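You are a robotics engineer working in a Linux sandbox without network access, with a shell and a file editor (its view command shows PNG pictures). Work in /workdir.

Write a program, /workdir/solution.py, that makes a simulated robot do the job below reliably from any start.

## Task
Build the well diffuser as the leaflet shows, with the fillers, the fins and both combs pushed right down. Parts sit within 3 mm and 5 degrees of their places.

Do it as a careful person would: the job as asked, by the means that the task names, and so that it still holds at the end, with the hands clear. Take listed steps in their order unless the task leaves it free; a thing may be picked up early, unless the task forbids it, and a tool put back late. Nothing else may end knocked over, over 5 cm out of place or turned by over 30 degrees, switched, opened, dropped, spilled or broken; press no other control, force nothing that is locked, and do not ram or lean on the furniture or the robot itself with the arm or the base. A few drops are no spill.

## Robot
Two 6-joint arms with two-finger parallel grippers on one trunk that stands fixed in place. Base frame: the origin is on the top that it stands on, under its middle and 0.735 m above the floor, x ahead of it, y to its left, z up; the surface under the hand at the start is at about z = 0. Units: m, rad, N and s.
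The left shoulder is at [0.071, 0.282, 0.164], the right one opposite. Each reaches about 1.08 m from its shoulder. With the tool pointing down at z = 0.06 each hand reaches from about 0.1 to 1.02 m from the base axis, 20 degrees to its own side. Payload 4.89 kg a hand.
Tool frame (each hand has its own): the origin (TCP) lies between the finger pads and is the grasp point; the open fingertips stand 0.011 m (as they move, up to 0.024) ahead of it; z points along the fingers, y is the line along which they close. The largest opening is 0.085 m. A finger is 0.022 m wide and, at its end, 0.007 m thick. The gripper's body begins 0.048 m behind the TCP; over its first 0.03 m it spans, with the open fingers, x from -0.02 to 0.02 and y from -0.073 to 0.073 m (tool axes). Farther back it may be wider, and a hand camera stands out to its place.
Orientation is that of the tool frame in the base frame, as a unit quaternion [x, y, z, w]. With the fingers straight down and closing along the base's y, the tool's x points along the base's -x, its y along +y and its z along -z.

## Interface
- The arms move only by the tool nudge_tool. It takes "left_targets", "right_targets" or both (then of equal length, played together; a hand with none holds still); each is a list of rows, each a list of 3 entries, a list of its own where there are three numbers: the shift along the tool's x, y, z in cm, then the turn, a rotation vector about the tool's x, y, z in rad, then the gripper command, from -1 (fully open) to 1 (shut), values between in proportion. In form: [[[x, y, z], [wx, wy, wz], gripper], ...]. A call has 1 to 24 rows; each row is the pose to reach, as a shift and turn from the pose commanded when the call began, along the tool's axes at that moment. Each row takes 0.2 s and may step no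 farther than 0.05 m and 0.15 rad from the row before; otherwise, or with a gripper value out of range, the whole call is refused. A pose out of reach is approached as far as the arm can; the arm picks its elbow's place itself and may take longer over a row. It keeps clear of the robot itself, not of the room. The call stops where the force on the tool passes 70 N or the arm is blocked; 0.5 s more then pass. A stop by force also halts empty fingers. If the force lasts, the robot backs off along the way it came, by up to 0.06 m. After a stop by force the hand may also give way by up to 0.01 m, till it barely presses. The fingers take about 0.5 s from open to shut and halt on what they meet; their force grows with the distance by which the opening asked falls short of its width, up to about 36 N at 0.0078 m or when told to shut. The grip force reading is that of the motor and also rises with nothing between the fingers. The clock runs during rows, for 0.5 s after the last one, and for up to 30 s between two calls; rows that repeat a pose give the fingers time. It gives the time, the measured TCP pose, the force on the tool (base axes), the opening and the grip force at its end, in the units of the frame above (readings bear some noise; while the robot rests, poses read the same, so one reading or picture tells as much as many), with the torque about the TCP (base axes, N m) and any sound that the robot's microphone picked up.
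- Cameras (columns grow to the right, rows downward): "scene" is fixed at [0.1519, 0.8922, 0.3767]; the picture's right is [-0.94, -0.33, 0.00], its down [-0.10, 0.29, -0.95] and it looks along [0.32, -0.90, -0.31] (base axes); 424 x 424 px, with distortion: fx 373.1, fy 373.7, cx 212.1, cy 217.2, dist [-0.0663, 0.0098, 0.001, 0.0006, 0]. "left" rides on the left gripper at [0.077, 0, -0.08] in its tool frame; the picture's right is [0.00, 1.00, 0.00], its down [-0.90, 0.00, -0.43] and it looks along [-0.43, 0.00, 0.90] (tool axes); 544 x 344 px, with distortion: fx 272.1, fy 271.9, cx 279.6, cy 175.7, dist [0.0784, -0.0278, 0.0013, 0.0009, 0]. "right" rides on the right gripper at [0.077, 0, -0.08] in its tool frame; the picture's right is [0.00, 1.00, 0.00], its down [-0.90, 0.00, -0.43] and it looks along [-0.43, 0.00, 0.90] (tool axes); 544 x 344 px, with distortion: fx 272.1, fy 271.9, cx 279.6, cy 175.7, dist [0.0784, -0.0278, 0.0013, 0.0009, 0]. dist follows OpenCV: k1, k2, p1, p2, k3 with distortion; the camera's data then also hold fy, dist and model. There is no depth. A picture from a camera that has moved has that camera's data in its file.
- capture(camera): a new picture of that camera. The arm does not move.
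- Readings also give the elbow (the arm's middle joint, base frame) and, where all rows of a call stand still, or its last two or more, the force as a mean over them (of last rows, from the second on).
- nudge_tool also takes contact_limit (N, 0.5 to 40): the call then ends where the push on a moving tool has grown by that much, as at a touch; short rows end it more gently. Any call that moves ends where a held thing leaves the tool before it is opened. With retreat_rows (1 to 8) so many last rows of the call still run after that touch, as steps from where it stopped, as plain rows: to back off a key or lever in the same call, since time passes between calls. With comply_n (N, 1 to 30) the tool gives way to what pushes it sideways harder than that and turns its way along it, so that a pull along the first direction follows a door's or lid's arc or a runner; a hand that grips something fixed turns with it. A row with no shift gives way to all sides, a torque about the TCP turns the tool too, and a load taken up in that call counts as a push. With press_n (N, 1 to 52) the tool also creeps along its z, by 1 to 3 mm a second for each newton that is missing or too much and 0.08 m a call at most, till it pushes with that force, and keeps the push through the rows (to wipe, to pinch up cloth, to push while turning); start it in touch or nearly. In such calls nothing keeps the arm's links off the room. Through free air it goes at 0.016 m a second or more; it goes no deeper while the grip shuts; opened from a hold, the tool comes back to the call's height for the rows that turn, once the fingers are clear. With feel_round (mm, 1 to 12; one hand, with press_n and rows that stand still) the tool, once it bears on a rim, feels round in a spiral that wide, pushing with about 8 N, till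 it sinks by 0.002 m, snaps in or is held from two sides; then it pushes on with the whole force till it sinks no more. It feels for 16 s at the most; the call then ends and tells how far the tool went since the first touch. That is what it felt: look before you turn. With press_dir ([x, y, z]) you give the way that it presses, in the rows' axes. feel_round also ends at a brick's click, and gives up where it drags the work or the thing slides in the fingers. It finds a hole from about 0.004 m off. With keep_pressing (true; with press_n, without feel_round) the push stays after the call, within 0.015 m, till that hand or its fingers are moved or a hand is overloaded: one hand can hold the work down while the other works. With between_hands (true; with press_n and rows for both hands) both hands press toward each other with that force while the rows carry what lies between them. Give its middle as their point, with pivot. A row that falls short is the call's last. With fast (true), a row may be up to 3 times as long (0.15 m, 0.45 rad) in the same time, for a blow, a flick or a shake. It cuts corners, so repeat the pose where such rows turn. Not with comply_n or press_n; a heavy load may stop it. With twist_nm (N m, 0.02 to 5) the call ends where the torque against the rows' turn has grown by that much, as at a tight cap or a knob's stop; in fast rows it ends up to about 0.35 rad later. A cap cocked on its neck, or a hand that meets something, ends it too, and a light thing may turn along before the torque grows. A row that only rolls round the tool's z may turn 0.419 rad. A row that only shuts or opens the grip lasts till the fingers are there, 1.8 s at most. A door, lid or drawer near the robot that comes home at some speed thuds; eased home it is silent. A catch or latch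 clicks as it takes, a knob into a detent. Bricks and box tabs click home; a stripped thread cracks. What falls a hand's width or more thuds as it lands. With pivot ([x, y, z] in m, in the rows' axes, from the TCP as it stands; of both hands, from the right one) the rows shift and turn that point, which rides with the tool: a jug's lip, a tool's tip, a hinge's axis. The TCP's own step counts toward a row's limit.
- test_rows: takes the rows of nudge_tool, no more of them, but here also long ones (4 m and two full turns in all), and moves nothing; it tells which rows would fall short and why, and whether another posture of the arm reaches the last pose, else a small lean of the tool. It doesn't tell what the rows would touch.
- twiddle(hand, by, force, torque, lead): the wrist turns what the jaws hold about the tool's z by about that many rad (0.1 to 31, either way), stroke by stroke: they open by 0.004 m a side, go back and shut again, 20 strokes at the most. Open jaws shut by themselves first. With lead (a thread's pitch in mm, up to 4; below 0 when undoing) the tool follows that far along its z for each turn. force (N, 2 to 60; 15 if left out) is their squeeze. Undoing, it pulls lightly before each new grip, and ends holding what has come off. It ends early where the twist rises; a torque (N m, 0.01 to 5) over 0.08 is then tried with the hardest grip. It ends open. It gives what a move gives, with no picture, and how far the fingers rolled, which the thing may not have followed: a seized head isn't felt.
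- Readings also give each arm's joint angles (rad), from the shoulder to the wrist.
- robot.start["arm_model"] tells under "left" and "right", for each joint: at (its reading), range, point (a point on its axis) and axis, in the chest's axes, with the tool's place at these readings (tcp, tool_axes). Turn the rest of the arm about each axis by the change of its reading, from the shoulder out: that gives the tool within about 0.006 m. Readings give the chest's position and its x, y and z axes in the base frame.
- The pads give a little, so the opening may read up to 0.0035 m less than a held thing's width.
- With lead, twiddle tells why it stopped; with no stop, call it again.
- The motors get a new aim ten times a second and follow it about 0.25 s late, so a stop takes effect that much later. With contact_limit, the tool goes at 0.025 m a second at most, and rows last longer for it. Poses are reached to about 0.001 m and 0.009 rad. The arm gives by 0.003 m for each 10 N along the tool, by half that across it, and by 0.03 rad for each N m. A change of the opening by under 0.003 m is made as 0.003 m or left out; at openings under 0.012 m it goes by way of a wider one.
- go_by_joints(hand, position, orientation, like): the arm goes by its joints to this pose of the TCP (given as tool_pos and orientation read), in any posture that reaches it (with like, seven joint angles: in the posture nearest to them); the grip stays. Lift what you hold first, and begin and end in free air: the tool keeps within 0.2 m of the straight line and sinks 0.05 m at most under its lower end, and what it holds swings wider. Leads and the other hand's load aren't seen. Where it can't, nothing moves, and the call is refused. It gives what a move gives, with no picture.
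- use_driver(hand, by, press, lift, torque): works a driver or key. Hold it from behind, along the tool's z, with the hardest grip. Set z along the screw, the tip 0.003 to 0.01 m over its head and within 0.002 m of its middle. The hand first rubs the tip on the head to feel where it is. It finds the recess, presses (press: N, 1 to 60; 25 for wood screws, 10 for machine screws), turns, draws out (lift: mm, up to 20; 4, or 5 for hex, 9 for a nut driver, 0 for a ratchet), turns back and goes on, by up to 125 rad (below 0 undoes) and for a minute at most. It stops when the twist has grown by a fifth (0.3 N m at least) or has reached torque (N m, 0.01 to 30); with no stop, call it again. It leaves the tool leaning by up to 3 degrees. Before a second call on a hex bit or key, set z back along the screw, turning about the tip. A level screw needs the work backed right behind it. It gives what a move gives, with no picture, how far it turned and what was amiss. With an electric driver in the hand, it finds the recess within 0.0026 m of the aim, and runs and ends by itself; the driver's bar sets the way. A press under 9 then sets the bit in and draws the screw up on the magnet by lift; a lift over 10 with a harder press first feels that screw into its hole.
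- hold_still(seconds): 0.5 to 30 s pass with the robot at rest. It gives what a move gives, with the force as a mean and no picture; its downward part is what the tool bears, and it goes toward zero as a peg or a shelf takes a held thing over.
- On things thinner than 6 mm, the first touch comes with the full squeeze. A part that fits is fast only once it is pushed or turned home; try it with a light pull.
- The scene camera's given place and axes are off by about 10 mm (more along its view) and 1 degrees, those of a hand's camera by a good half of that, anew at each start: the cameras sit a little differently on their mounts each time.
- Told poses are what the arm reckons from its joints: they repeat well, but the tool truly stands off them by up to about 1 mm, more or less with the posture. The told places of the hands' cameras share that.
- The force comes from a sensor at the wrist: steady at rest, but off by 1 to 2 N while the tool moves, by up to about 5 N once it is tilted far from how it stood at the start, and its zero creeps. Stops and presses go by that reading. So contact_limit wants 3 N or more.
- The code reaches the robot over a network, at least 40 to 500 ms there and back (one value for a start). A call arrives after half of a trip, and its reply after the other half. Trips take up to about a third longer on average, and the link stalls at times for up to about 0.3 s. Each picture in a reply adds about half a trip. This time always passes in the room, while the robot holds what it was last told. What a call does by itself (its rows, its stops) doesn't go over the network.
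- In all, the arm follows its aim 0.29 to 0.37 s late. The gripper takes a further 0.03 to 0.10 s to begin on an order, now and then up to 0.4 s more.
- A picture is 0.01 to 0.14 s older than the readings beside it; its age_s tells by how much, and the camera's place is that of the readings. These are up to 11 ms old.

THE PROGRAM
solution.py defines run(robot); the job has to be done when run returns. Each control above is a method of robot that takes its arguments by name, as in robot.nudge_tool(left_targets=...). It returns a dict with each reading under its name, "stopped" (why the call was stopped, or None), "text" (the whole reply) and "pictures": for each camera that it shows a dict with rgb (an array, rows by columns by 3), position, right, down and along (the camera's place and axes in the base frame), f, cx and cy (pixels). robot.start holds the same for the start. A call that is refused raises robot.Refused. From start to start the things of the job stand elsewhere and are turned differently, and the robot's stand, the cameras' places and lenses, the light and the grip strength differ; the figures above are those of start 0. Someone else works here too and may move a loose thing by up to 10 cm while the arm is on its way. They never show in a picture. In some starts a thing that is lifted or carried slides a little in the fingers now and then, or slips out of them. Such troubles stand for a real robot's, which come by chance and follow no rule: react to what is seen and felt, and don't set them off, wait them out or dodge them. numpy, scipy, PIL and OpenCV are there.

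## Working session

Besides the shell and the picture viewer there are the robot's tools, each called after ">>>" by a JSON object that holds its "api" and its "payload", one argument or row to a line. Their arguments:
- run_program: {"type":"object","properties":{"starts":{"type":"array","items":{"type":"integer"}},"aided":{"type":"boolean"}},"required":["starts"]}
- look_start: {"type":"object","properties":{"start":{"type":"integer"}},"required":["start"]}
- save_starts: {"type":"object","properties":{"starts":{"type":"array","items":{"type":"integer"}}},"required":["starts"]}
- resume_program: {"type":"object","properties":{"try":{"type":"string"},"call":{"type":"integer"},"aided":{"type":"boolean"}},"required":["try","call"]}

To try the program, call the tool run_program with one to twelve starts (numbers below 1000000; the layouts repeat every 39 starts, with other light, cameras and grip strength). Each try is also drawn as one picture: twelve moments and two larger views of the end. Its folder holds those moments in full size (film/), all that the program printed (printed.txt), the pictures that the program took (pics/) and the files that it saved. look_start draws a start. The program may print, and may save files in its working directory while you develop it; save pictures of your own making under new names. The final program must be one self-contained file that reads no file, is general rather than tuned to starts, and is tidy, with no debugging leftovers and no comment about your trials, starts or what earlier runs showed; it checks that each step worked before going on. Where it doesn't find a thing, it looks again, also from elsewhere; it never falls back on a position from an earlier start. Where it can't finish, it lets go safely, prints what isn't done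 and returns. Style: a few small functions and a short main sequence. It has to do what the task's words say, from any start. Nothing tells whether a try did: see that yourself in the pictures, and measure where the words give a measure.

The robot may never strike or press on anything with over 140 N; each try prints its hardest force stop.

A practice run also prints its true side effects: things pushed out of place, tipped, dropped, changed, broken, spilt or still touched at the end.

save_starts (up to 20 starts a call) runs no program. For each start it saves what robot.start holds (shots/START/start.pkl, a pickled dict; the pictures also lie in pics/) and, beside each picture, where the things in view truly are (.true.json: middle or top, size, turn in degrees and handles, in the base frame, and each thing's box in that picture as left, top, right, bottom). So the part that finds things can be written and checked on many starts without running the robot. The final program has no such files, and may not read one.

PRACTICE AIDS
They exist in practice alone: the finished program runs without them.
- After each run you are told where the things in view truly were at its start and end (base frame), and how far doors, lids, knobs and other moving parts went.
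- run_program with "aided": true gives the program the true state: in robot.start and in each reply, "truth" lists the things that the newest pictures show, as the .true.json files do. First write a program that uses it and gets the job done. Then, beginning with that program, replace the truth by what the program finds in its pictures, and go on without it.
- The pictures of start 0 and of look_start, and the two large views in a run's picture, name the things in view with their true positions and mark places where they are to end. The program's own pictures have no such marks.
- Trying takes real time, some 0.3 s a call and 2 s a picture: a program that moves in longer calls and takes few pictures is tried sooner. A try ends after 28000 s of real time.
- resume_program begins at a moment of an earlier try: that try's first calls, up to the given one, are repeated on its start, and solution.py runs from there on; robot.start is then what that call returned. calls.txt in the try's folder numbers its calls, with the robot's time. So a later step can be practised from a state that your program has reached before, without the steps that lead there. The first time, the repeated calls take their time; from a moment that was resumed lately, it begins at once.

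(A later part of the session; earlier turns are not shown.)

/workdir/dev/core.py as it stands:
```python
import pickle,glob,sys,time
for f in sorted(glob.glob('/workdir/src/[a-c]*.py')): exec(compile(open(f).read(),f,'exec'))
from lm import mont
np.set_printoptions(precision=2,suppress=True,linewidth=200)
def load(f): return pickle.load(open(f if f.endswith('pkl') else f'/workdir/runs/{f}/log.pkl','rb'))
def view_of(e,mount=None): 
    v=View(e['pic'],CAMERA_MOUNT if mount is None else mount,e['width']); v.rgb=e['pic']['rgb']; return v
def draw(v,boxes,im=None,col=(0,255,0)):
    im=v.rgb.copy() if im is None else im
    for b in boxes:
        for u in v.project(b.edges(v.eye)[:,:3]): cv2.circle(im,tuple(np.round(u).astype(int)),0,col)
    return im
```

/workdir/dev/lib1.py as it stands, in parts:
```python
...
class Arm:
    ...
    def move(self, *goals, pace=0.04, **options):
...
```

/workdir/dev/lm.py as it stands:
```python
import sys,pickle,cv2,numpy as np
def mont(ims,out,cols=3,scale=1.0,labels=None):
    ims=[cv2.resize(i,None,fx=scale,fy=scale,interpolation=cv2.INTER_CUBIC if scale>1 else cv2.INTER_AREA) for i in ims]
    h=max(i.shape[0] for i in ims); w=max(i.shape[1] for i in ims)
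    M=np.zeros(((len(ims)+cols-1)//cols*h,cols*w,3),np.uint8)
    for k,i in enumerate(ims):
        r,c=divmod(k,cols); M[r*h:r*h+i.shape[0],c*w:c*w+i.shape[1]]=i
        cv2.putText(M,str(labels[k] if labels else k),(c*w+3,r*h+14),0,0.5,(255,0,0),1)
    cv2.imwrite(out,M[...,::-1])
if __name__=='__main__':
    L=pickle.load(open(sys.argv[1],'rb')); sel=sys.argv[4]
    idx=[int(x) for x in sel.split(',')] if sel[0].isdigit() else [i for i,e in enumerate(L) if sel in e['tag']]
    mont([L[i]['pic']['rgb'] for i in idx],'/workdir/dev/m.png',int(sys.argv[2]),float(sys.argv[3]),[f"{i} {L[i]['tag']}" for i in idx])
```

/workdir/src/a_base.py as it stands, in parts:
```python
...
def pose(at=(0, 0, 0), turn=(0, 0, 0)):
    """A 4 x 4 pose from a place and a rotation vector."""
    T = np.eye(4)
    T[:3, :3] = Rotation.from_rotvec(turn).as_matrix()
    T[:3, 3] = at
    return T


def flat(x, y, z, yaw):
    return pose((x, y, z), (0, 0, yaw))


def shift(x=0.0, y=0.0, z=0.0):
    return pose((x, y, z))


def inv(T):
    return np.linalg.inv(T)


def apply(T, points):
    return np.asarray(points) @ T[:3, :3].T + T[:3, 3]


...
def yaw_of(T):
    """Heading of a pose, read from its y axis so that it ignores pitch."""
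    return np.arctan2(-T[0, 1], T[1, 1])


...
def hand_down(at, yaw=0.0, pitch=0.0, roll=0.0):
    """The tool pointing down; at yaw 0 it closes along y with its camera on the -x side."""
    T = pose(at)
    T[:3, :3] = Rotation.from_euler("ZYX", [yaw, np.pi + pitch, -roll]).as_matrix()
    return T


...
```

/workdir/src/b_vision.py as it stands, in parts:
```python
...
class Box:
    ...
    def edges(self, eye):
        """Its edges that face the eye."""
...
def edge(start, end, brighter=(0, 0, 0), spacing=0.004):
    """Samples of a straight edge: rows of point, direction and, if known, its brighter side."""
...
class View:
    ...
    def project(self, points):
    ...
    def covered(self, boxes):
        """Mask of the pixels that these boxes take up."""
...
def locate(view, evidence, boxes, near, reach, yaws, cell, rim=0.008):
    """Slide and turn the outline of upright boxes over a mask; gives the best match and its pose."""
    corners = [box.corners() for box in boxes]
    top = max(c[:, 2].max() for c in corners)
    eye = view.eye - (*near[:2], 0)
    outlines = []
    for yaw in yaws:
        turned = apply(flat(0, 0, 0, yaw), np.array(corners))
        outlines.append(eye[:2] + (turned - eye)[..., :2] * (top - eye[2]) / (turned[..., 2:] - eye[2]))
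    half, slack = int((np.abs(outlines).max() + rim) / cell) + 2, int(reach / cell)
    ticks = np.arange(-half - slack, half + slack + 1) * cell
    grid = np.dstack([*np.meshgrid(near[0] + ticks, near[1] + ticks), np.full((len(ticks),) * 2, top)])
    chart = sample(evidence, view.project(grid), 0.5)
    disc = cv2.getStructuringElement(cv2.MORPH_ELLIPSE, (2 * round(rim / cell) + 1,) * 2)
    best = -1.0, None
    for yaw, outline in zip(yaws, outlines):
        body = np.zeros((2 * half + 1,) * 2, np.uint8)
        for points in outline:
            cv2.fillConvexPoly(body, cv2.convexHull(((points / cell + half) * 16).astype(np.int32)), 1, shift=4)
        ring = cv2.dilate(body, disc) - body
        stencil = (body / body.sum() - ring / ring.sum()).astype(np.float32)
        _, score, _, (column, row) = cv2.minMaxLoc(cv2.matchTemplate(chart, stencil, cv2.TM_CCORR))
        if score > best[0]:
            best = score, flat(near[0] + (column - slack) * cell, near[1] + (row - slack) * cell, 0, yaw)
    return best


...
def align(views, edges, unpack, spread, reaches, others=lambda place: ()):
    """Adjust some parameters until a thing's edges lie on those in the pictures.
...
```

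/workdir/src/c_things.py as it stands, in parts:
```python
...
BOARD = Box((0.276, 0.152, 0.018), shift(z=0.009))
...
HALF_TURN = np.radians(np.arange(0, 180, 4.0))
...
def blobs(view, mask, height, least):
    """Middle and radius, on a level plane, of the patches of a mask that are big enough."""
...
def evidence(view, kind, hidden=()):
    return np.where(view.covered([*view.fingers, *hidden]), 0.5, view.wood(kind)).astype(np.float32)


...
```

```bash
cd /workdir/dev; cat > t4.py <<'E'
from core import *
M=pickle.load(open('mounts.pkl','rb'))
def rect(v,T,us,vs,ax=(0,1)):
    U,V=np.meshgrid(us,vs); P=np.zeros(U.shape+(3,)); P[...,ax[0]]=U; P[...,ax[1]]=V
    p=v.project(apply(T,P)).astype(np.float32); im=cv2.remap(v.rgb,p[...,0],p[...,1],cv2.INTER_CUBIC)
    im=(255*(im/255.)**0.7).astype(np.uint8)
    for k,u in enumerate(us):
        if abs(u*100-round(u*100))<1e-6: im[:8,k]=(255,0,0); im[-8:,k]=(255,0,0); im[::6,k]=(0,0,255)
    for k,u in enumerate(vs):
        if abs(u*100-round(u*100))<1e-6: im[k,:8]=(255,0,0); im[k,::6]=(0,0,255)
    return im
L=load('011_start43'); A=L[0]['all']
F=[t for t in A if 'fin' in t['name']]
v=view_of(L[9],M['011_start43','left'][0]); ims=[]
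t=F[3]; T=flat(*t['centre'][:2],0,np.radians(t['yaw']))
ims.append(rect(v,T,np.arange(-700,700,1.25)*1e-4,np.arange(900,400,-1.25)*1e-4,(0,2)))
t=F[0]; T=flat(*t['centre'][:2],0.082,np.radians(t['yaw']))
ims.append(rect(v,T,np.arange(-700,700,1.25)*1e-4,np.arange(-100,100,1.25)*1e-4))
L=load('011_start22'); A=L[0]['all']
L=load('011_start43'); A=L[0]['all']
t=[t for t in A if 'comb' in t['name']][1]; v=view_of(L[3],M['011_start43','right'][0]); T=flat(*t['centre'][:2],0,np.radians(t['yaw']))
ims.append(rect(v,T,np.arange(-1400,1400,2.5)*1e-4,np.arange(800,0,-2.5)*1e-4,(0,2)))
L7=load('007_start7'); ims.append(cv2.resize(L7[19]['pic']['rgb'][160:250,130:430],None,fx=3.733,fy=3.733,interpolation=cv2.INTER_CUBIC)[:,:1120])
cv2.imwrite('m.png',np.vstack(ims)[...,::-1])
E
python3 t4.py
```

```text
(no output)
```

View /workdir/dev/m.png

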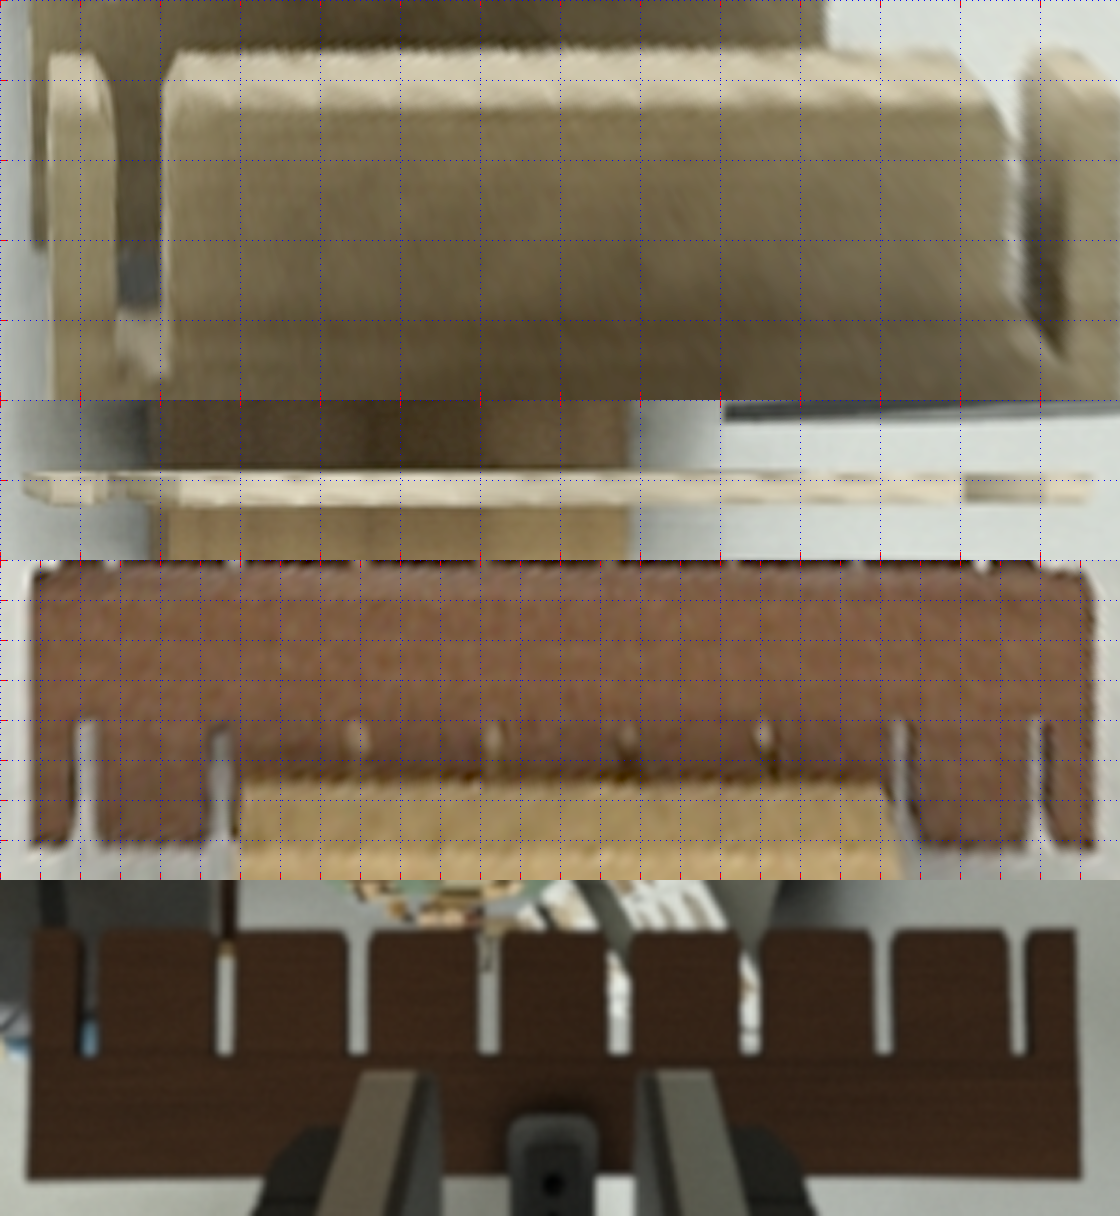

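```bash
cd /workdir; cat src/a_base.py dev/lib1.py > solution.py; cat >> solution.py <<'E'

def run(robot):
    L=Arm(robot,'left'); L.opening=0.012
    def fins():
        t=[t for t in robot.capture(camera='scene')['truth'] if 'fin' in t['name']]
        return np.mean([x['centre'] for x in t],0).round(4),len(t)
    print(fins())
    def at(h,f,z): 
        p=L.base+f*np.array([np.cos(h),np.sin(h)])+0.134*np.array([np.sin(h),-np.cos(h)])
        return hand_down((*p,z),h)
    L.move(at(0,0.5,0.4))
    for f,z in [(0.8,0.36),(0.7,0.4),(0.6,0.4),(0.5,0.4),(0.4,0.4),(0.3,0.45)]:
        L.move(at(0,f,z)); q=L.joints.copy()
        ok=L.move(*[at(h,f,z) for h in np.arange(0.1,1.75,0.1)])
        print(f,z,'lift',q[1],ok,'heading',-L.joints[0],fins())
        h=-L.joints[0]
        L.move(*[at(x,f,z) for x in np.linspace(h,0,12)[1:]])
E
```

```text
(no output)
```

>>> {"api": "run_program", "payload": {
  "starts": [2],
  "aided": true
}}

```text
start 2: the program ran to its end; ended at 46 s after 26 calls; force stops 6, the hardest at 122 N; side effects: none; picture: runs/012_start2/film.png
truly, at the start (base frame, m): grooved backboard middle [0.25, 0.112, 0.016], turned -179.0 degrees; low well filler middle [0.132, -0.062, 0.012], turned 156.0 degrees; low well filler middle [0.105, -0.174, 0.012], turned -119.0 degrees; middling well filler middle [0.253, -0.093, 0.018], turned 10.0 degrees; high well filler middle [0.357, -0.216, 0.024], turned -92.0 degrees; plywood fin middle [0.261, 0.452, 0.045], turned -24.0 degrees; plywood fin middle [0.25, 0.426, 0.045], turned -24.0 degrees; plywood fin middle [0.239, 0.401, 0.045], turned -24.0 degrees; plywood fin middle [0.227, 0.375, 0.045], turned -24.0 degrees; plywood fin middle [0.216, 0.35, 0.045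], turned -24.0 degrees; plywood fin middle [0.205, 0.324, 0.045], turned -24.0 degrees; plywood fin middle [0.194, 0.298, 0.045], turned -24.0 degrees; plywood fin middle [0.182, 0.273, 0.045], turned -24.0 degrees; walnut comb middle [0.342, -0.321, 0.04], turned -3.0 degrees; walnut comb middle [0.341, -0.357, 0.04], turned -3.0 degrees; leaflet middle [0.556, 0.0, 0.133], turned -99.0 degrees
truly, at the end (base frame, m): grooved backboard middle [0.25, 0.112, 0.016], turned -179.0 degrees; low well filler middle [0.132, -0.062, 0.012], turned 156.0 degrees; low well filler middle [0.105, -0.174, 0.012], turned -119.0 degrees; middling well filler middle [0.253, -0.093, 0.018], turned 10.0 degrees; high well filler middle [0.357, -0.216, 0.024], turned -92.0 degrees; plywood fin middle [0.31, 0.47, 0.045], turned -20.0 degrees; plywood fin middle [0.3, 0.444, 0.045], turned -20.0 degrees; plywood fin middle [0.291, 0.417, 0.045], turned -21.0 degrees; plywood fin middle [0.281, 0.391, 0.045], turned -20.0 degrees; plywood fin middle [0.275, 0.363, 0.045], turned -21.0 degrees; plywood fin middle [0.264, 0.336, 0.045], turned -20.0 degrees; plywood fin middle [0.256, 0.31, 0.045], turned -20.0 degrees; plywood fin middle [0.25, 0.283, 0.045], turned -20.0 degrees; walnut comb middle [0.342, -0.321, 0.04], turned -3.0 degrees; walnut comb middle [0.341, -0.357, 0.04], turned -3.0 degrees; leaflet middle [0.556, 0.0, 0.133], turned -99.0 degrees
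top); the commanded pose is now the measured one 0.0002, -0.0001, 0.1639]
chest axes: [[1.0, 0.0002, 0.0001], [-0.0002, 1.0, 0.0], [-0.0001, 0.0, 1.0]]
stops so far: 5, the hardest at 122 N
stopped in row 3 (left hand): the force on the tool passed its limit at 94 N (the readings are from after the stop); the commanded pose is now the measured one
0.7 0.4 lift 0.215 False heading 0.007 (array([0.2218, 0.3624, 0.045 ]), 8)
STOP stopped in row 3 (left hand): the force on the tool passed its limit at 119 N (the readings are from after the stop); the commanded pose is now the measured one -0.0001, 0.1639]
chest axes: [[1.0, -0.0001, 0.0006], [0.0001, 1.0, -0.0004], [-0.0006, 0.0004, 1.0]]
stops so far: 6, the hardest at 122 N
stopped in row 3 (left hand): the force on the tool passed its limit at 119 N (the readings are from after the stop); the commanded pose is now the measured one
STOP stopped in row 9 (left hand): the arm was blocked (upper arm on something outside); the commanded pose is now the measured one  0.1639]
chest axes: [[1.0, 0.0, 0.0001], [0.0, 1.0, 0.0002], [-0.0001, -0.0002, 1.0]]
hardest press of base, trunk or arm so far: 40 N
stops so far: 7, the hardest at 122 N
stopped in row 9 (left hand): the arm was blocked (upper arm on something outside); the commanded pose is now the measured one
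0.6 0.4 lift 0.286 False heading 0.356 (array([0.224 , 0.3626, 0.045 ]), 8)
STOP stopped in row 13 (left hand): the arm was blocked (upper arm on something outside); the commanded pose is now the measured one 0.1639]
chest axes: [[1.0, 0.0, 0.0002], [0.0, 1.0, 0.0004], [-0.0002, -0.0004, 1.0]]
hardest press of base, trunk or arm so far: 51 N
stops so far: 8, the hardest at 122 N
stopped in row 13 (left hand): the arm was blocked (upper arm on something outside); the commanded pose is now the measured one
0.5 0.4 lift 0.026 False heading 0.525 (array([0.2414, 0.3645, 0.0452]), 8)
STOP stopped in row 19 (left hand): the arm was blocked (upper arm on something outside); the commanded pose is now the measured one 0.1639]
chest axes: [[1.0, 0.0, 0.0002], [0.0, 1.0, 0.0004], [-0.0002, -0.0004, 1.0]]
hardest press of base, trunk or arm so far: 67 N
stops so far: 9, the hardest at 122 N
stopped in row 19 (left hand): the arm was blocked (upper arm on something outside); the commanded pose is now the measured one
0.4 0.4 lift -0.206 False heading 0.834 (array([0.2616, 0.373 , 0.0454]), 8)
0.3 0.45 lift -0.408 True heading 1.693 (array([0.2766, 0.3808, 0.045 ]), 8)
```

```bash
cd /workdir; cat >> src/c_things.py <<'E'


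# ---------------------------------------------------------------- the parts

KINDS = {  # size (long side first, then the gripped one), wood, height of the middle as laid out
    "low filler": ((0.1, 0.029, 0.024), "yellow", 0.012),
    "middling filler": ((0.1, 0.029, 0.036), "red", 0.018),
    "high filler": ((0.1, 0.029, 0.048), "walnut", 0.024),
    "fin": ((0.13, 0.004, 0.074), "ply", 0.045),
    "comb": ((0.266, 0.006, 0.064), "walnut", 0.040),
}
ROWS = {"fin": (8, 0.028, (0.08, 0.23, 0.026)), "comb": (2, 0.036, (0.16, 0.064, 0.026))}  # count, spacing, stand


class Part(Box):
    def __init__(self, kind, place):
        super().__init__(KINDS[kind][0], place)
        self.kind, self.wood, self.thin = kind, KINDS[kind][1], kind in ROWS

    def moved(self, T):
        return Part(self.kind, T @ self.place)

    def top(self):
        """Its upper face, as a box with no height."""
        return Box((*self.size[:2], 0), self.place @ shift(z=self.size[2] / 2))

    def own_edges(self, eye):
        """Edge samples in its own frame; of a thin part only those round the top."""
        if not self.thin:
            return Box(self.size, np.eye(4)).edges(eye)
        x, y, z = self.size / 2
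        run = 0.048 if self.kind == "fin" else x
        found = [edge((-run, s * y, z), (run, s * y, z), spacing=0.003) for s in (-1, 1)]
        found += [edge((s * x, -y, z), (s * x, y, z), spacing=0.001) for s in (-1, 1)]
        return np.vstack(found)


def fit_pose(view, edges, place, spread, others, reaches):
    """Refine a pose on one picture; spread gives the freedom along and about its own axes."""
    return align([view], edges, lambda x: place @ pose(x[:3], x[3:]), spread, reaches, lambda _: others)


LEVEL = (0.01, 0.01, 1e-6, 1e-6, 1e-6, 0.1)


def standing(kind):
    """One filler, or a full row of fins or combs, as laid out about the origin."""
    count, spacing = ROWS[kind][:2] if kind in ROWS else (1, 0)
    return [Part(kind, shift(0, (k - (count - 1) / 2) * spacing, KINDS[kind][2])) for k in range(count)]


def locate_parts(view, parts, near, reach, yaws, hidden):
    """Match a group of standing parts, given about the origin, to a picture near some place."""
    thin, wood = parts[0].thin, parts[0].wood
    mask = evidence(view, wood + " top" * thin, hidden)
    boxes = [part.top() for part in parts] if thin else parts
    score, place = locate(view, mask, boxes, near, reach, yaws, 0.002)
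    yaws = yaw_of(place) + np.radians(np.arange(-4, 4.1, 1))
    return locate(view, mask, boxes, place[:2, 3], 0.006, yaws, 0.001)


def sightings(view, kind, hidden):
    """Scored guesses at where a kind of part stands in a picture."""
    parts = standing(kind)
    mask = view.wood(parts[0].wood) & ~view.covered([*view.fingers, *hidden])
    mask = ndimage.binary_closing(ndimage.binary_opening(mask, iterations=2 - parts[0].thin), iterations=3)
    length = parts[0].size[0]
    for near, radius in blobs(view, mask, KINDS[kind][2], 0.25 * length):
        yield locate_parts(view, parts, near, max(radius - 0.4 * length, 0.03) + 0.03 * parts[0].thin, HALF_TURN, hidden)
E
cat > dev/t5.py <<'E'
from core import *
M=pickle.load(open('mounts.pkl','rb'))
NAME={'low filler':'low','middling filler':'midd','high filler':'high','fin':'fin','comb':'comb'}
for name in sorted(set(k[0] for k in M)):
    L=load(name); A=L[0].get('all') or [t for e in L for t in e['truth']]
    V=[view_of(e,M[name,e['side']][0] if (name,e['side']) in M else None) for e in L if e['tag']=='survey']
    hidden=[BOARD.moved([v for k,v in M.items() if k[0]==name][0][1])]
    t0=time.time(); print(name)
    for kind in ['fin','comb','low filler','middling filler','high filler']:
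        S=sorted([(s,T,i) for i,v in enumerate(V) for s,T in sightings(v,kind,hidden)],key=lambda x:-x[0])
        T=[t for t in A if NAME[kind] in t['name']]; C=np.unique(np.array([t['centre'][:2] for t in T]),axis=0)
        if kind in ROWS: C=C.mean(0)[None]
        o=''
        for s,P,i in S:
            if s<0.4: break
            d=np.linalg.norm(C-P[:2,3],axis=1); o+=f' {s:.2f}/v{i}:'+(f'#{d.argmin()} {d.min()*1e3:.0f}mm' if d.min()<0.04 else f'FALSE{P[:2,3]}')
        print('  ',kind[:4],len(C),o)
        if kind in ROWS and S: hidden+=[p.moved(S[0][1]) for p in standing(kind)]+[Box(ROWS[kind][2],S[0][1]@shift(z=0.013))]
    print('   %.1fs'%(time.time()-t0))
E
cd dev; python3 t5.py
```

```text
010_start10
   fin 1  0.60/v0:#0 3mm 0.58/v1:#0 10mm
   comb 1  0.68/v2:#0 6mm 0.51/v3:#0 8mm
   low  2  0.73/v3:#1 12mm 0.70/v3:#0 9mm 0.65/v2:#0 7mm 0.64/v1:#0 7mm 0.64/v2:#1 11mm 0.61/v1:#1 8mm 0.43/v0:FALSE[0.42 0.58] 0.42/v0:FALSE[0.41 0.51]
   midd 2  0.79/v3:#0 7mm 0.75/v1:#0 5mm 0.74/v1:#1 7mm 0.72/v2:#1 9mm 0.70/v2:#0 8mm
   high 1  0.80/v3:#0 8mm 0.79/v1:#0 6mm 0.44/v2:#0 8mm
   4.4s
010_start19
   fin 1  0.75/v1:#0 1mm 0.65/v2:#0 2mm
   comb 1  0.59/v3:#0 5mm 0.59/v3:#0 4mm
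   low  2  0.74/v3:#0 5mm 0.72/v3:#1 2mm 0.71/v2:#1 2mm 0.69/v2:#0 2mm 0.58/v1:FALSE[0.36 0.22] 0.58/v0:FALSE[0.43 0.75] 0.53/v1:#0 13mm
   midd 2  0.78/v2:#1 6mm 0.71/v3:#0 6mm 0.67/v2:#0 5mm 0.49/v3:#1 2mm
   high 1  0.75/v2:#0 3mm 0.52/v0:FALSE[0.33 0.29] 0.48/v3:#0 2mm
   3.9s
010_start4
   fin 1  0.66/v0:#0 1mm 0.65/v0:#0 2mm 0.65/v0:#0 1mm 0.58/v0:#0 28mm 0.43/v1:#0 29mm
   comb 1  0.61/v3:#0 6mm 0.55/v2:#0 7mm 0.55/v2:#0 6mm
   low  2  0.77/v0:#0 5mm 0.72/v1:#1 2mm 0.71/v2:#1 1mm 0.68/v1:#0 1mm 0.63/v0:FALSE[0.36 0.66]
   midd 2  0.76/v2:#1 3mm 0.73/v0:#1 2mm 0.61/v1:#1 3mm 0.48/v1:#0 3mm
   high 1  0.81/v1:#0 2mm 0.75/v2:#0 3mm 0.40/v3:#0 11mm
   4.2s
011_start1
   fin 1  0.59/v0:#0 10mm
   comb 1  0.57/v1:#0 9mm 0.47/v2:#0 4mm
   low  2  0.77/v0:#0 5mm 0.76/v2:#0 3mm 0.74/v1:#0 4mm 0.73/v1:#1 3mm 0.71/v0:#1 4mm 0.66/v0:FALSE[0.41 0.76] 0.58/v2:#1 4mm
   midd 2  0.78/v0:#1 3mm 0.78/v2:#1 3mm 0.73/v1:#0 6mm 0.62/v2:#0 1mm 0.47/v0:#0 7mm
   high 1  0.79/v2:#0 1mm 0.66/v0:#0 6mm
   3.8s
011_start11
   fin 1  0.66/v0:#0 1mm 0.66/v1:#0 3mm 0.62/v0:#0 13mm 0.54/v0:#0 30mm
   comb 1  0.64/v2:#0 4mm 0.63/v2:#0 2mm 0.54/v1:#0 8mm 0.51/v3:#0 3mm
   low  2  0.75/v1:#1 5mm 0.70/v1:#0 3mm 0.61/v0:FALSE[0.42 0.67] 0.55/v0:#0 4mm 0.43/v2:#1 12mm
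   midd 2  0.80/v1:#0 4mm 0.78/v3:#0 4mm 0.76/v1:#1 3mm 0.75/v2:#1 2mm 0.74/v2:#0 2mm
   high 1  0.85/v3:#0 4mm 0.78/v1:#0 4mm 0.50/v2:#0 4mm
   3.2s
011_start15
   fin 1  0.69/v0:#0 2mm 0.68/v0:#0 1mm 0.61/v0:#0 29mm 0.47/v1:FALSE[0.31 0.23]
   comb 1  0.61/v1:#0 4mm 0.53/v2:#0 7mm 0.53/v2:#0 7mm 0.48/v3:#0 4mm
   low  2  0.75/v0:#0 6mm 0.68/v1:#1 6mm 0.60/v2:#0 5mm 0.57/v1:#0 3mm 0.57/v0:FALSE[0.41 0.66] 0.45/v2:#1 4mm
   midd 2  0.82/v0:#1 6mm 0.78/v1:#0 3mm 0.75/v2:#1 1mm 0.69/v2:#0 3mm 0.58/v3:#0 2mm
   high 1  0.77/v1:#0 2mm 0.76/v2:#0 1mm
   3.8s
011_start22
   fin 1  0.64/v0:#0 4mm
   comb 1  0.45/v1:#0 5mm
   low  2  0.76/v0:#0 2mm 0.74/v2:#0 2mm 0.70/v0:#1 2mm 0.68/v1:#0 1mm 0.67/v1:#1 2mm 0.65/v0:FALSE[0.41 0.76]
   midd 2  0.83/v0:#1 3mm 0.75/v2:#1 4mm 0.75/v1:#0 1mm 0.74/v2:#0 3mm 0.70/v1:#1 4mm 0.43/v0:#0 1mm
   high 1  0.77/v2:#0 4mm 0.75/v0:#0 3mm
   4.6s
011_start26
   fin 1  0.74/v0:#0 1mm
   comb 1  0.57/v2:#0 3mm 0.55/v1:#0 4mm 0.45/v3:#0 3mm
   low  2  0.70/v2:#1 5mm 0.64/v0:#1 3mm 0.63/v0:FALSE[0.31 0.71] 0.61/v1:#1 3mm 0.44/v1:#0 4mm
   midd 2  0.76/v1:#0 4mm 0.72/v2:#1 4mm 0.72/v0:#1 3mm 0.71/v1:#1 4mm
   high 1  0.76/v2:#0 3mm 0.74/v1:#0 2mm 0.58/v0:#0 6mm
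   4.8s
011_start43
   fin 1  0.66/v0:#0 2mm 0.40/v1:#0 31mm
   comb 1  0.69/v1:#0 2mm 0.63/v2:#0 4mm 0.63/v2:#0 1mm 0.57/v3:#0 3mm
   low  2  0.73/v0:#0 6mm 0.72/v1:#1 1mm 0.70/v2:#1 1mm 0.66/v0:FALSE[0.36 0.66] 0.58/v1:#0 2mm
   midd 2  0.79/v2:#1 1mm 0.73/v1:#1 1mm 0.65/v0:#1 2mm 0.49/v1:#0 2mm
   high 1  0.82/v1:#0 1mm 0.79/v2:#0 1mm
   4.3s
011_start6
   fin 1  0.67/v0:#0 1mm
   comb 1  0.60/v1:#0 3mm 0.60/v1:#0 3mm 0.49/v2:#0 3mm 0.49/v2:#0 2mm
   low  2  0.76/v2:#1 0mm 0.76/v0:#0 5mm 0.74/v0:#1 2mm 0.70/v1:#0 3mm 0.56/v0:FALSE[0.46 0.76] 0.47/v1:#1 7mm 0.41/v2:#0 2mm 0.41/v2:#0 1mm
   midd 2  0.81/v0:#1 4mm 0.80/v2:#1 2mm 0.80/v2:#0 2mm 0.78/v0:#0 3mm 0.71/v1:#0 3mm
   high 1  0.70/v2:#0 11mm 0.59/v0:#0 5mm 0.44/v1:#0 5mm
   5.8s
011_start8
   fin 1  0.60/v0:#0 1mm 0.44/v1:FALSE[0.29 0.26]
   comb 1  0.64/v2:#0 2mm 0.63/v2:#0 34mm 0.63/v1:#0 2mm 0.46/v3:#0 7mm
   low  2  0.74/v1:#1 2mm 0.73/v2:#1 4mm 0.73/v0:#0 0mm 0.69/v1:#0 1mm 0.61/v0:FALSE[0.42 0.72] 0.54/v2:#0 4mm 0.49/v0:#1 6mm
   midd 2  0.80/v1:#0 2mm 0.77/v2:#1 4mm 0.77/v0:#1 1mm 0.59/v1:#1 6mm
   high 1  0.80/v2:#0 3mm 0.78/v1:#0 5mm
   5.0s
```

```bash
cd /workdir; sed -i 's|stencil = (body / body.sum() - ring / ring.sum())|stencil = (body / body.sum() - 0.8 * ring / ring.sum())|' src/b_vision.py
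cat > dev/t6.py <<'E'
from core import *
M=pickle.load(open('mounts.pkl','rb')); ims=[]
NAME={'low filler':'low','high filler':'high','fin':'fin','comb':'comb'}
for name in sorted(set(k[0] for k in M)):
    L=load(name); A=L[0].get('all')
    if not A: continue
    for kind,tag in NAME.items():
        E=[e for e in L if e['tag']==tag and (name,e['side']) in M]
        if not E: continue
        e=E[-1]; v=view_of(e,M[name,e['side']][0]); hidden=[BOARD.moved(M[name,e['side']][1])]
        T=[t for t in A if tag in t['name']]
        P=[Part(kind,flat(*t['centre'],np.radians(t['yaw']+90*('filler' in kind)))) for t in T]
        me=min(P,key=lambda p:np.linalg.norm(p.place[:2,3]-v.tool[:2,3])); 
        if kind not in ROWS: P=[me]
        mid=flat(*np.mean([p.place[:2,3] for p in P],0),0,yaw_of(me.place))
        t0=time.time()
        s,G=locate_parts(v,[p.moved(inv(mid)) for p in P],mid[:2,3]+0.02,0.11,yaw_of(mid)+np.radians(np.arange(-40,41,4)),hidden)
        g=me.moved(G@inv(mid)); s2=s
        if kind in ROWS:
            s2,G=locate(v,evidence(v,g.wood+' top',hidden),[standing(kind)[0].moved(shift(y=-standing(kind)[0].place[1,3])).top()],g.place[:2,3],0.006,yaw_of(g.place)+np.radians(np.arange(-2,2.1,.5)),0.0007,0.005)
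            g=Part(kind,G@shift(z=g.place[2,3]))
        R,share,sd=fit_pose(v,g.own_edges,g.place,LEVEL,hidden,(3,2,2) if g.thin else (6,4,2,2))
        d=inv(me.place)@R; d0=inv(me.place)@g.place
        print(name[4:],tag,'%.2f %.2f share %.2f'%(s,s2,share),d0[:2,3]*1e3,d[:2,3]*1e3,np.degrees(yaw_of(d)).round(1),'sd',sd[[0,1,5]]*1e3,'%.1fs'%(time.time()-t0))
        im=v.rgb.copy()
        for u in v.project(apply(R,g.own_edges(apply(inv(R),v.eye))[:,:3])): cv2.circle(im,tuple(np.round(u).astype(int)),0,(0,255,0))
        ims.append(im[:,172:372])
mont(ims[:24],'m.png',8,1)
E
cd dev; python3 t6.py
```

```text
start19 low 0.86 0.86 share 0.83 [ 0.66 -0.75] [-0.25 -0.77] 0.5 sd [0.26 0.16 5.09] 0.1s
start19 high 0.85 0.85 share 0.95 [0. 0.] [-0.62 -0.43] 0.1 sd [0.25 0.16 5.55] 0.1s
start19 fin 0.56 0.77 share 0.92 [-2.4  1. ] [-0.55  0.8 ] 0.2 sd [0.22 0.14 3.93] 0.1s
start19 comb 0.42 0.42 share 1.00 [23.37  1.66] [23.45  0.19] 0.5 sd [33.33  0.35  2.78] 0.3s
start4 low 0.86 0.86 share 0.95 [-0.22  0.97] [-0.19  0.06] -1.1 sd [0.22 0.16 5.72] 0.1s
start4 high 0.86 0.86 share 0.86 [0. 0.] [ 1.18 -0.04] -0.6 sd [0.18 0.15 4.28] 0.1s
start4 fin 0.49 0.74 share 0.93 [-0.3  -0.02] [0.43 0.15] -0.0 sd [0.25 0.12 4.24] 0.1s
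start4 comb 0.43 0.43 share 1.00 [17.86 -2.21] [17.92 -0.97] -0.7 sd [33.33  0.53  2.61] 0.2s
start1 low 0.87 0.87 share 0.82 [ 1.37 -0.37] [ 0.05 -0.97] -0.0 sd [0.19 0.15 4.4 ] 0.1s
start1 high 0.87 0.87 share 0.85 [-1.92  0.55] [-0.28  0.18] -0.2 sd [0.25 0.17 5.04] 0.1s
start1 fin 0.48 0.78 share 0.88 [-2.6  -0.11] [ 0.16 -0.22] -0.1 sd [0.25 0.13 4.54] 0.1s
start1 comb 0.43 0.46 share 1.00 [23.12 -1.46] [23.13 -0.34] -0.5 sd [33.33  0.35  2.59] 0.2s
start11 low 0.83 0.83 share 0.83 [1.73 1.  ] [-0.56  0.36] -0.3 sd [0.24 0.18 6.11] 0.1s
start11 high 0.84 0.84 share 0.94 [ 3.14 -0.35] [ 0.73 -0.04] -1.2 sd [0.24 0.16 4.92] 0.1s
start11 fin 0.51 0.73 share 0.89 [-1.69  0.36] [-2.63  0.45] -0.2 sd [0.22 0.15 4.59] 0.1s
start11 comb 0.45 0.51 share 0.90 [-2.62 -0.89] [-0.79 -0.61] -1.0 sd [0.51 0.15 2.35] 0.2s
start15 high 0.84 0.84 share 0.88 [-0.99  0.1 ] [0.51 0.38] -0.9 sd [0.29 0.21 7.17] 0.1s
start15 fin 0.48 0.05 share 0.00 [ 4.89 32.94] [ 4.89 32.94] 2.0 sd [ 33.33  33.33 333.33] 0.1s
start15 comb 0.44 0.48 share 0.91 [ 1.53 -0.32] [-1.4  -0.04] -0.9 sd [0.68 0.12 2.1 ] 0.2s
start22 low 0.85 0.85 share 0.92 [-1.2   0.75] [0.44 1.31] -0.0 sd [0.2  0.13 4.44] 0.1s
start22 high 0.83 0.83 share 1.00 [2.99 0.21] [0.51 1.23] 0.1 sd [0.22 0.16 5.28] 0.1s
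start22 fin 0.53 0.74 share 0.90 [-2.38  0.81] [0.31 0.88] 0.2 sd [0.24 0.19 9.18] 0.1s
start22 comb 0.54 0.57 share 0.72 [3.76 0.61] [5.42 0.79] -0.6 sd [0.43 0.09 1.2 ] 0.2s
start26 low 0.85 0.85 share 0.78 [-0.99 -0.16] [ 0.53 -0.42] -0.0 sd [0.24 0.18 5.39] 0.1s
start26 high 0.83 0.83 share 0.99 [ 1.31 -0.53] [ 1.04 -0.44] 0.5 sd [0.42 0.16 5.05] 0.1s
start26 fin 0.49 0.69 share 0.90 [-0.42 -0.65] [ 0.12 -0.7 ] 0.1 sd [0.27 0.19 6.6 ] 0.1s
start26 comb 0.45 0.46 share 0.96 [20.28  0.58] [20.35 -0.53] 0.5 sd [33.33  0.36  2.58] 0.2s
start43 low 0.85 0.85 share 0.90 [-2.18  0.49] [-1.27 -0.3 ] 0.4 sd [0.21 0.14 4.49] 0.1s
start43 high 0.87 0.87 share 0.78 [0. 0.] [1.15 0.  ] -0.2 sd [0.26 0.14 4.37] 0.1s
start43 fin 0.50 0.82 share 0.81 [-0.07  1.  ] [-0.56  1.06] 0.0 sd [0.34 0.11 3.5 ] 0.1s
start43 comb 0.41 0.42 share 1.00 [14.39  1.68] [14.53  0.52] -0.1 sd [33.34  0.42  3.16] 0.2s
start6 low 0.87 0.87 share 0.74 [-20.92 105.65] [-20.36 106.74] 34.9 sd [0.19 0.11 3.37] 0.1s
start6 high 0.87 0.87 share 0.79 [-0.62 -1.27] [ 0.28 -0.99] 0.0 sd [0.27 0.15 4.93] 0.1s
start6 fin 0.51 0.76 share 0.83 [ 0. -0.] [1.48 0.01] -0.5 sd [0.27 0.15 6.6 ] 0.1s
start6 comb 0.42 0.44 share 1.00 [22.84 -1.6 ] [22.77 -0.36] 0.2 sd [33.33  0.44  2.74] 0.2s
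start8 low 0.87 0.87 share 0.80 [ 1.4  -0.17] [ 0.33 -0.17] -0.5 sd [0.16 0.14 4.43] 0.1s
start8 high 0.86 0.86 share 0.89 [-0.  0.] [ 0.13 -0.38] 0.0 sd [0.2  0.15 4.73] 0.1s
start8 fin 0.52 0.75 share 0.85 [ 0.78 -0.13] [ 0.55 -0.07] 0.7 sd [0.28 0.14 4.77] 0.1s
start8 comb 0.42 0.44 share 0.94 [-2.91  0.15] [-0.09 -0.31] -1.0 sd [0.85 0.13 2.66] 0.2s
```

View /workdir/dev/m.png

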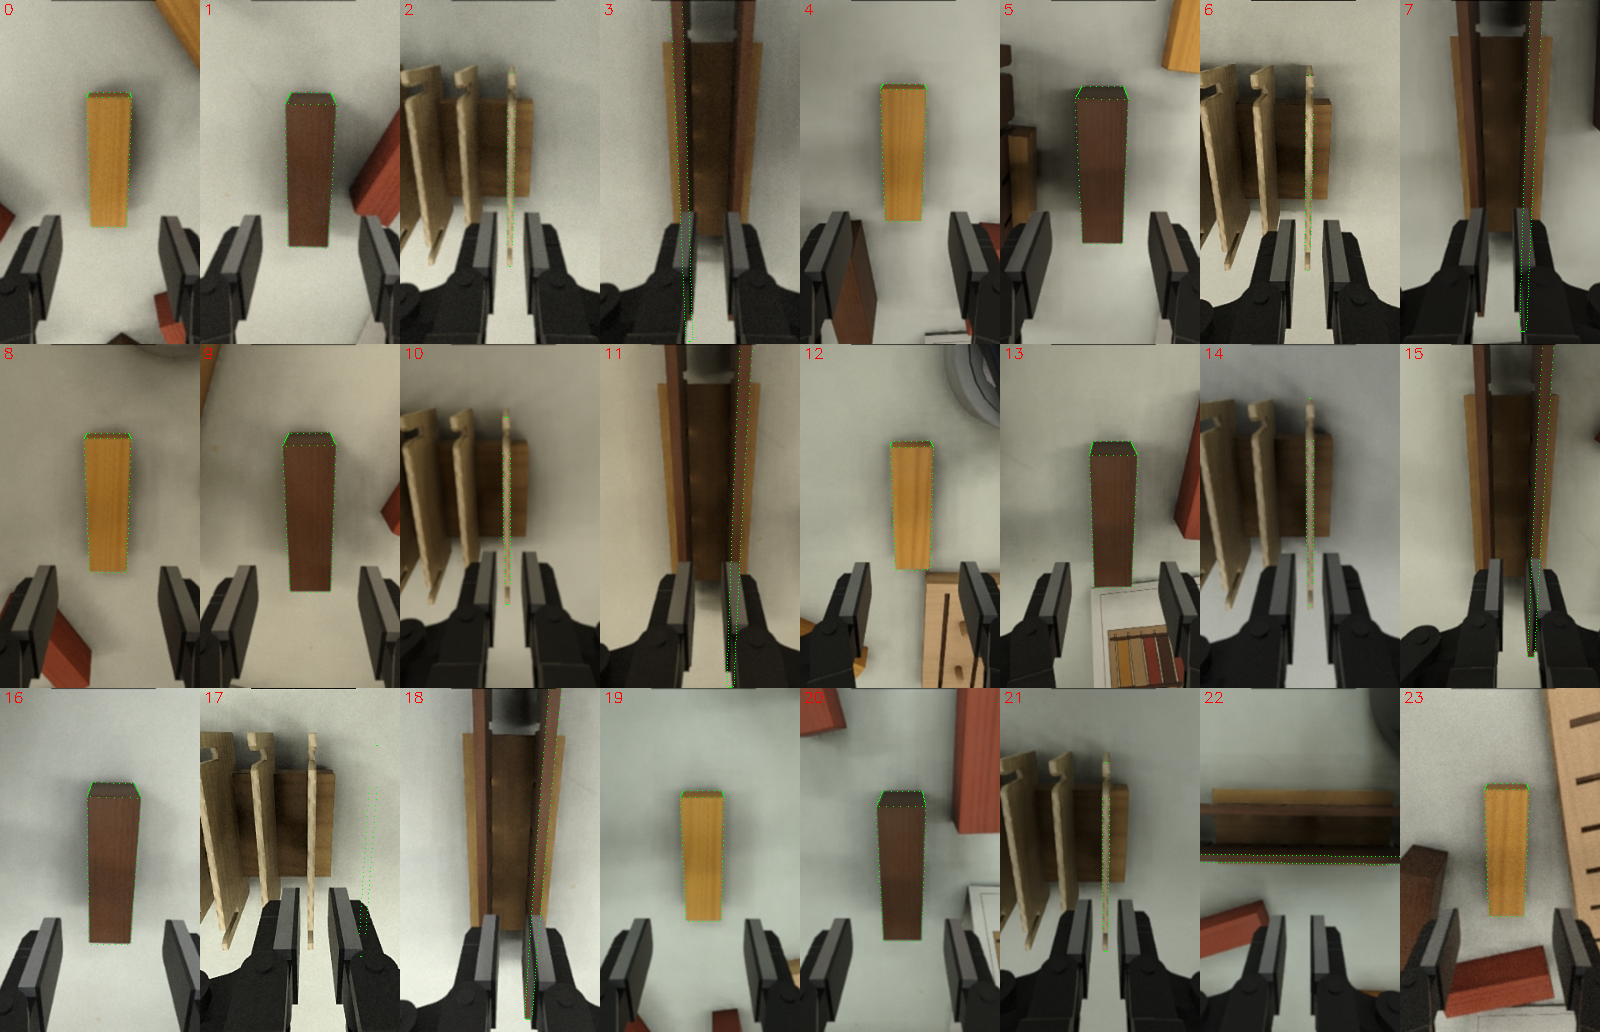

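```bash
cd /workdir/dev; cat > t7.py <<'E'
from core import *
L=load('007_start7'); ims=[L[i]['pic']['rgb'][20:150,245:305] for i in (7,8,9,10,11,12,13)]
for n in ['011_start43','011_start6','011_start1','011_start8','011_start15','011_start11','011_start26']:
    e=[e for e in load(n) if e['tag']=='fin'][-1]; ims.append(e['pic']['rgb'][30:160,250:310])
mont(ims,'m.png',7,3.6)
E
python3 t7.py
```

```text
(no output)
```

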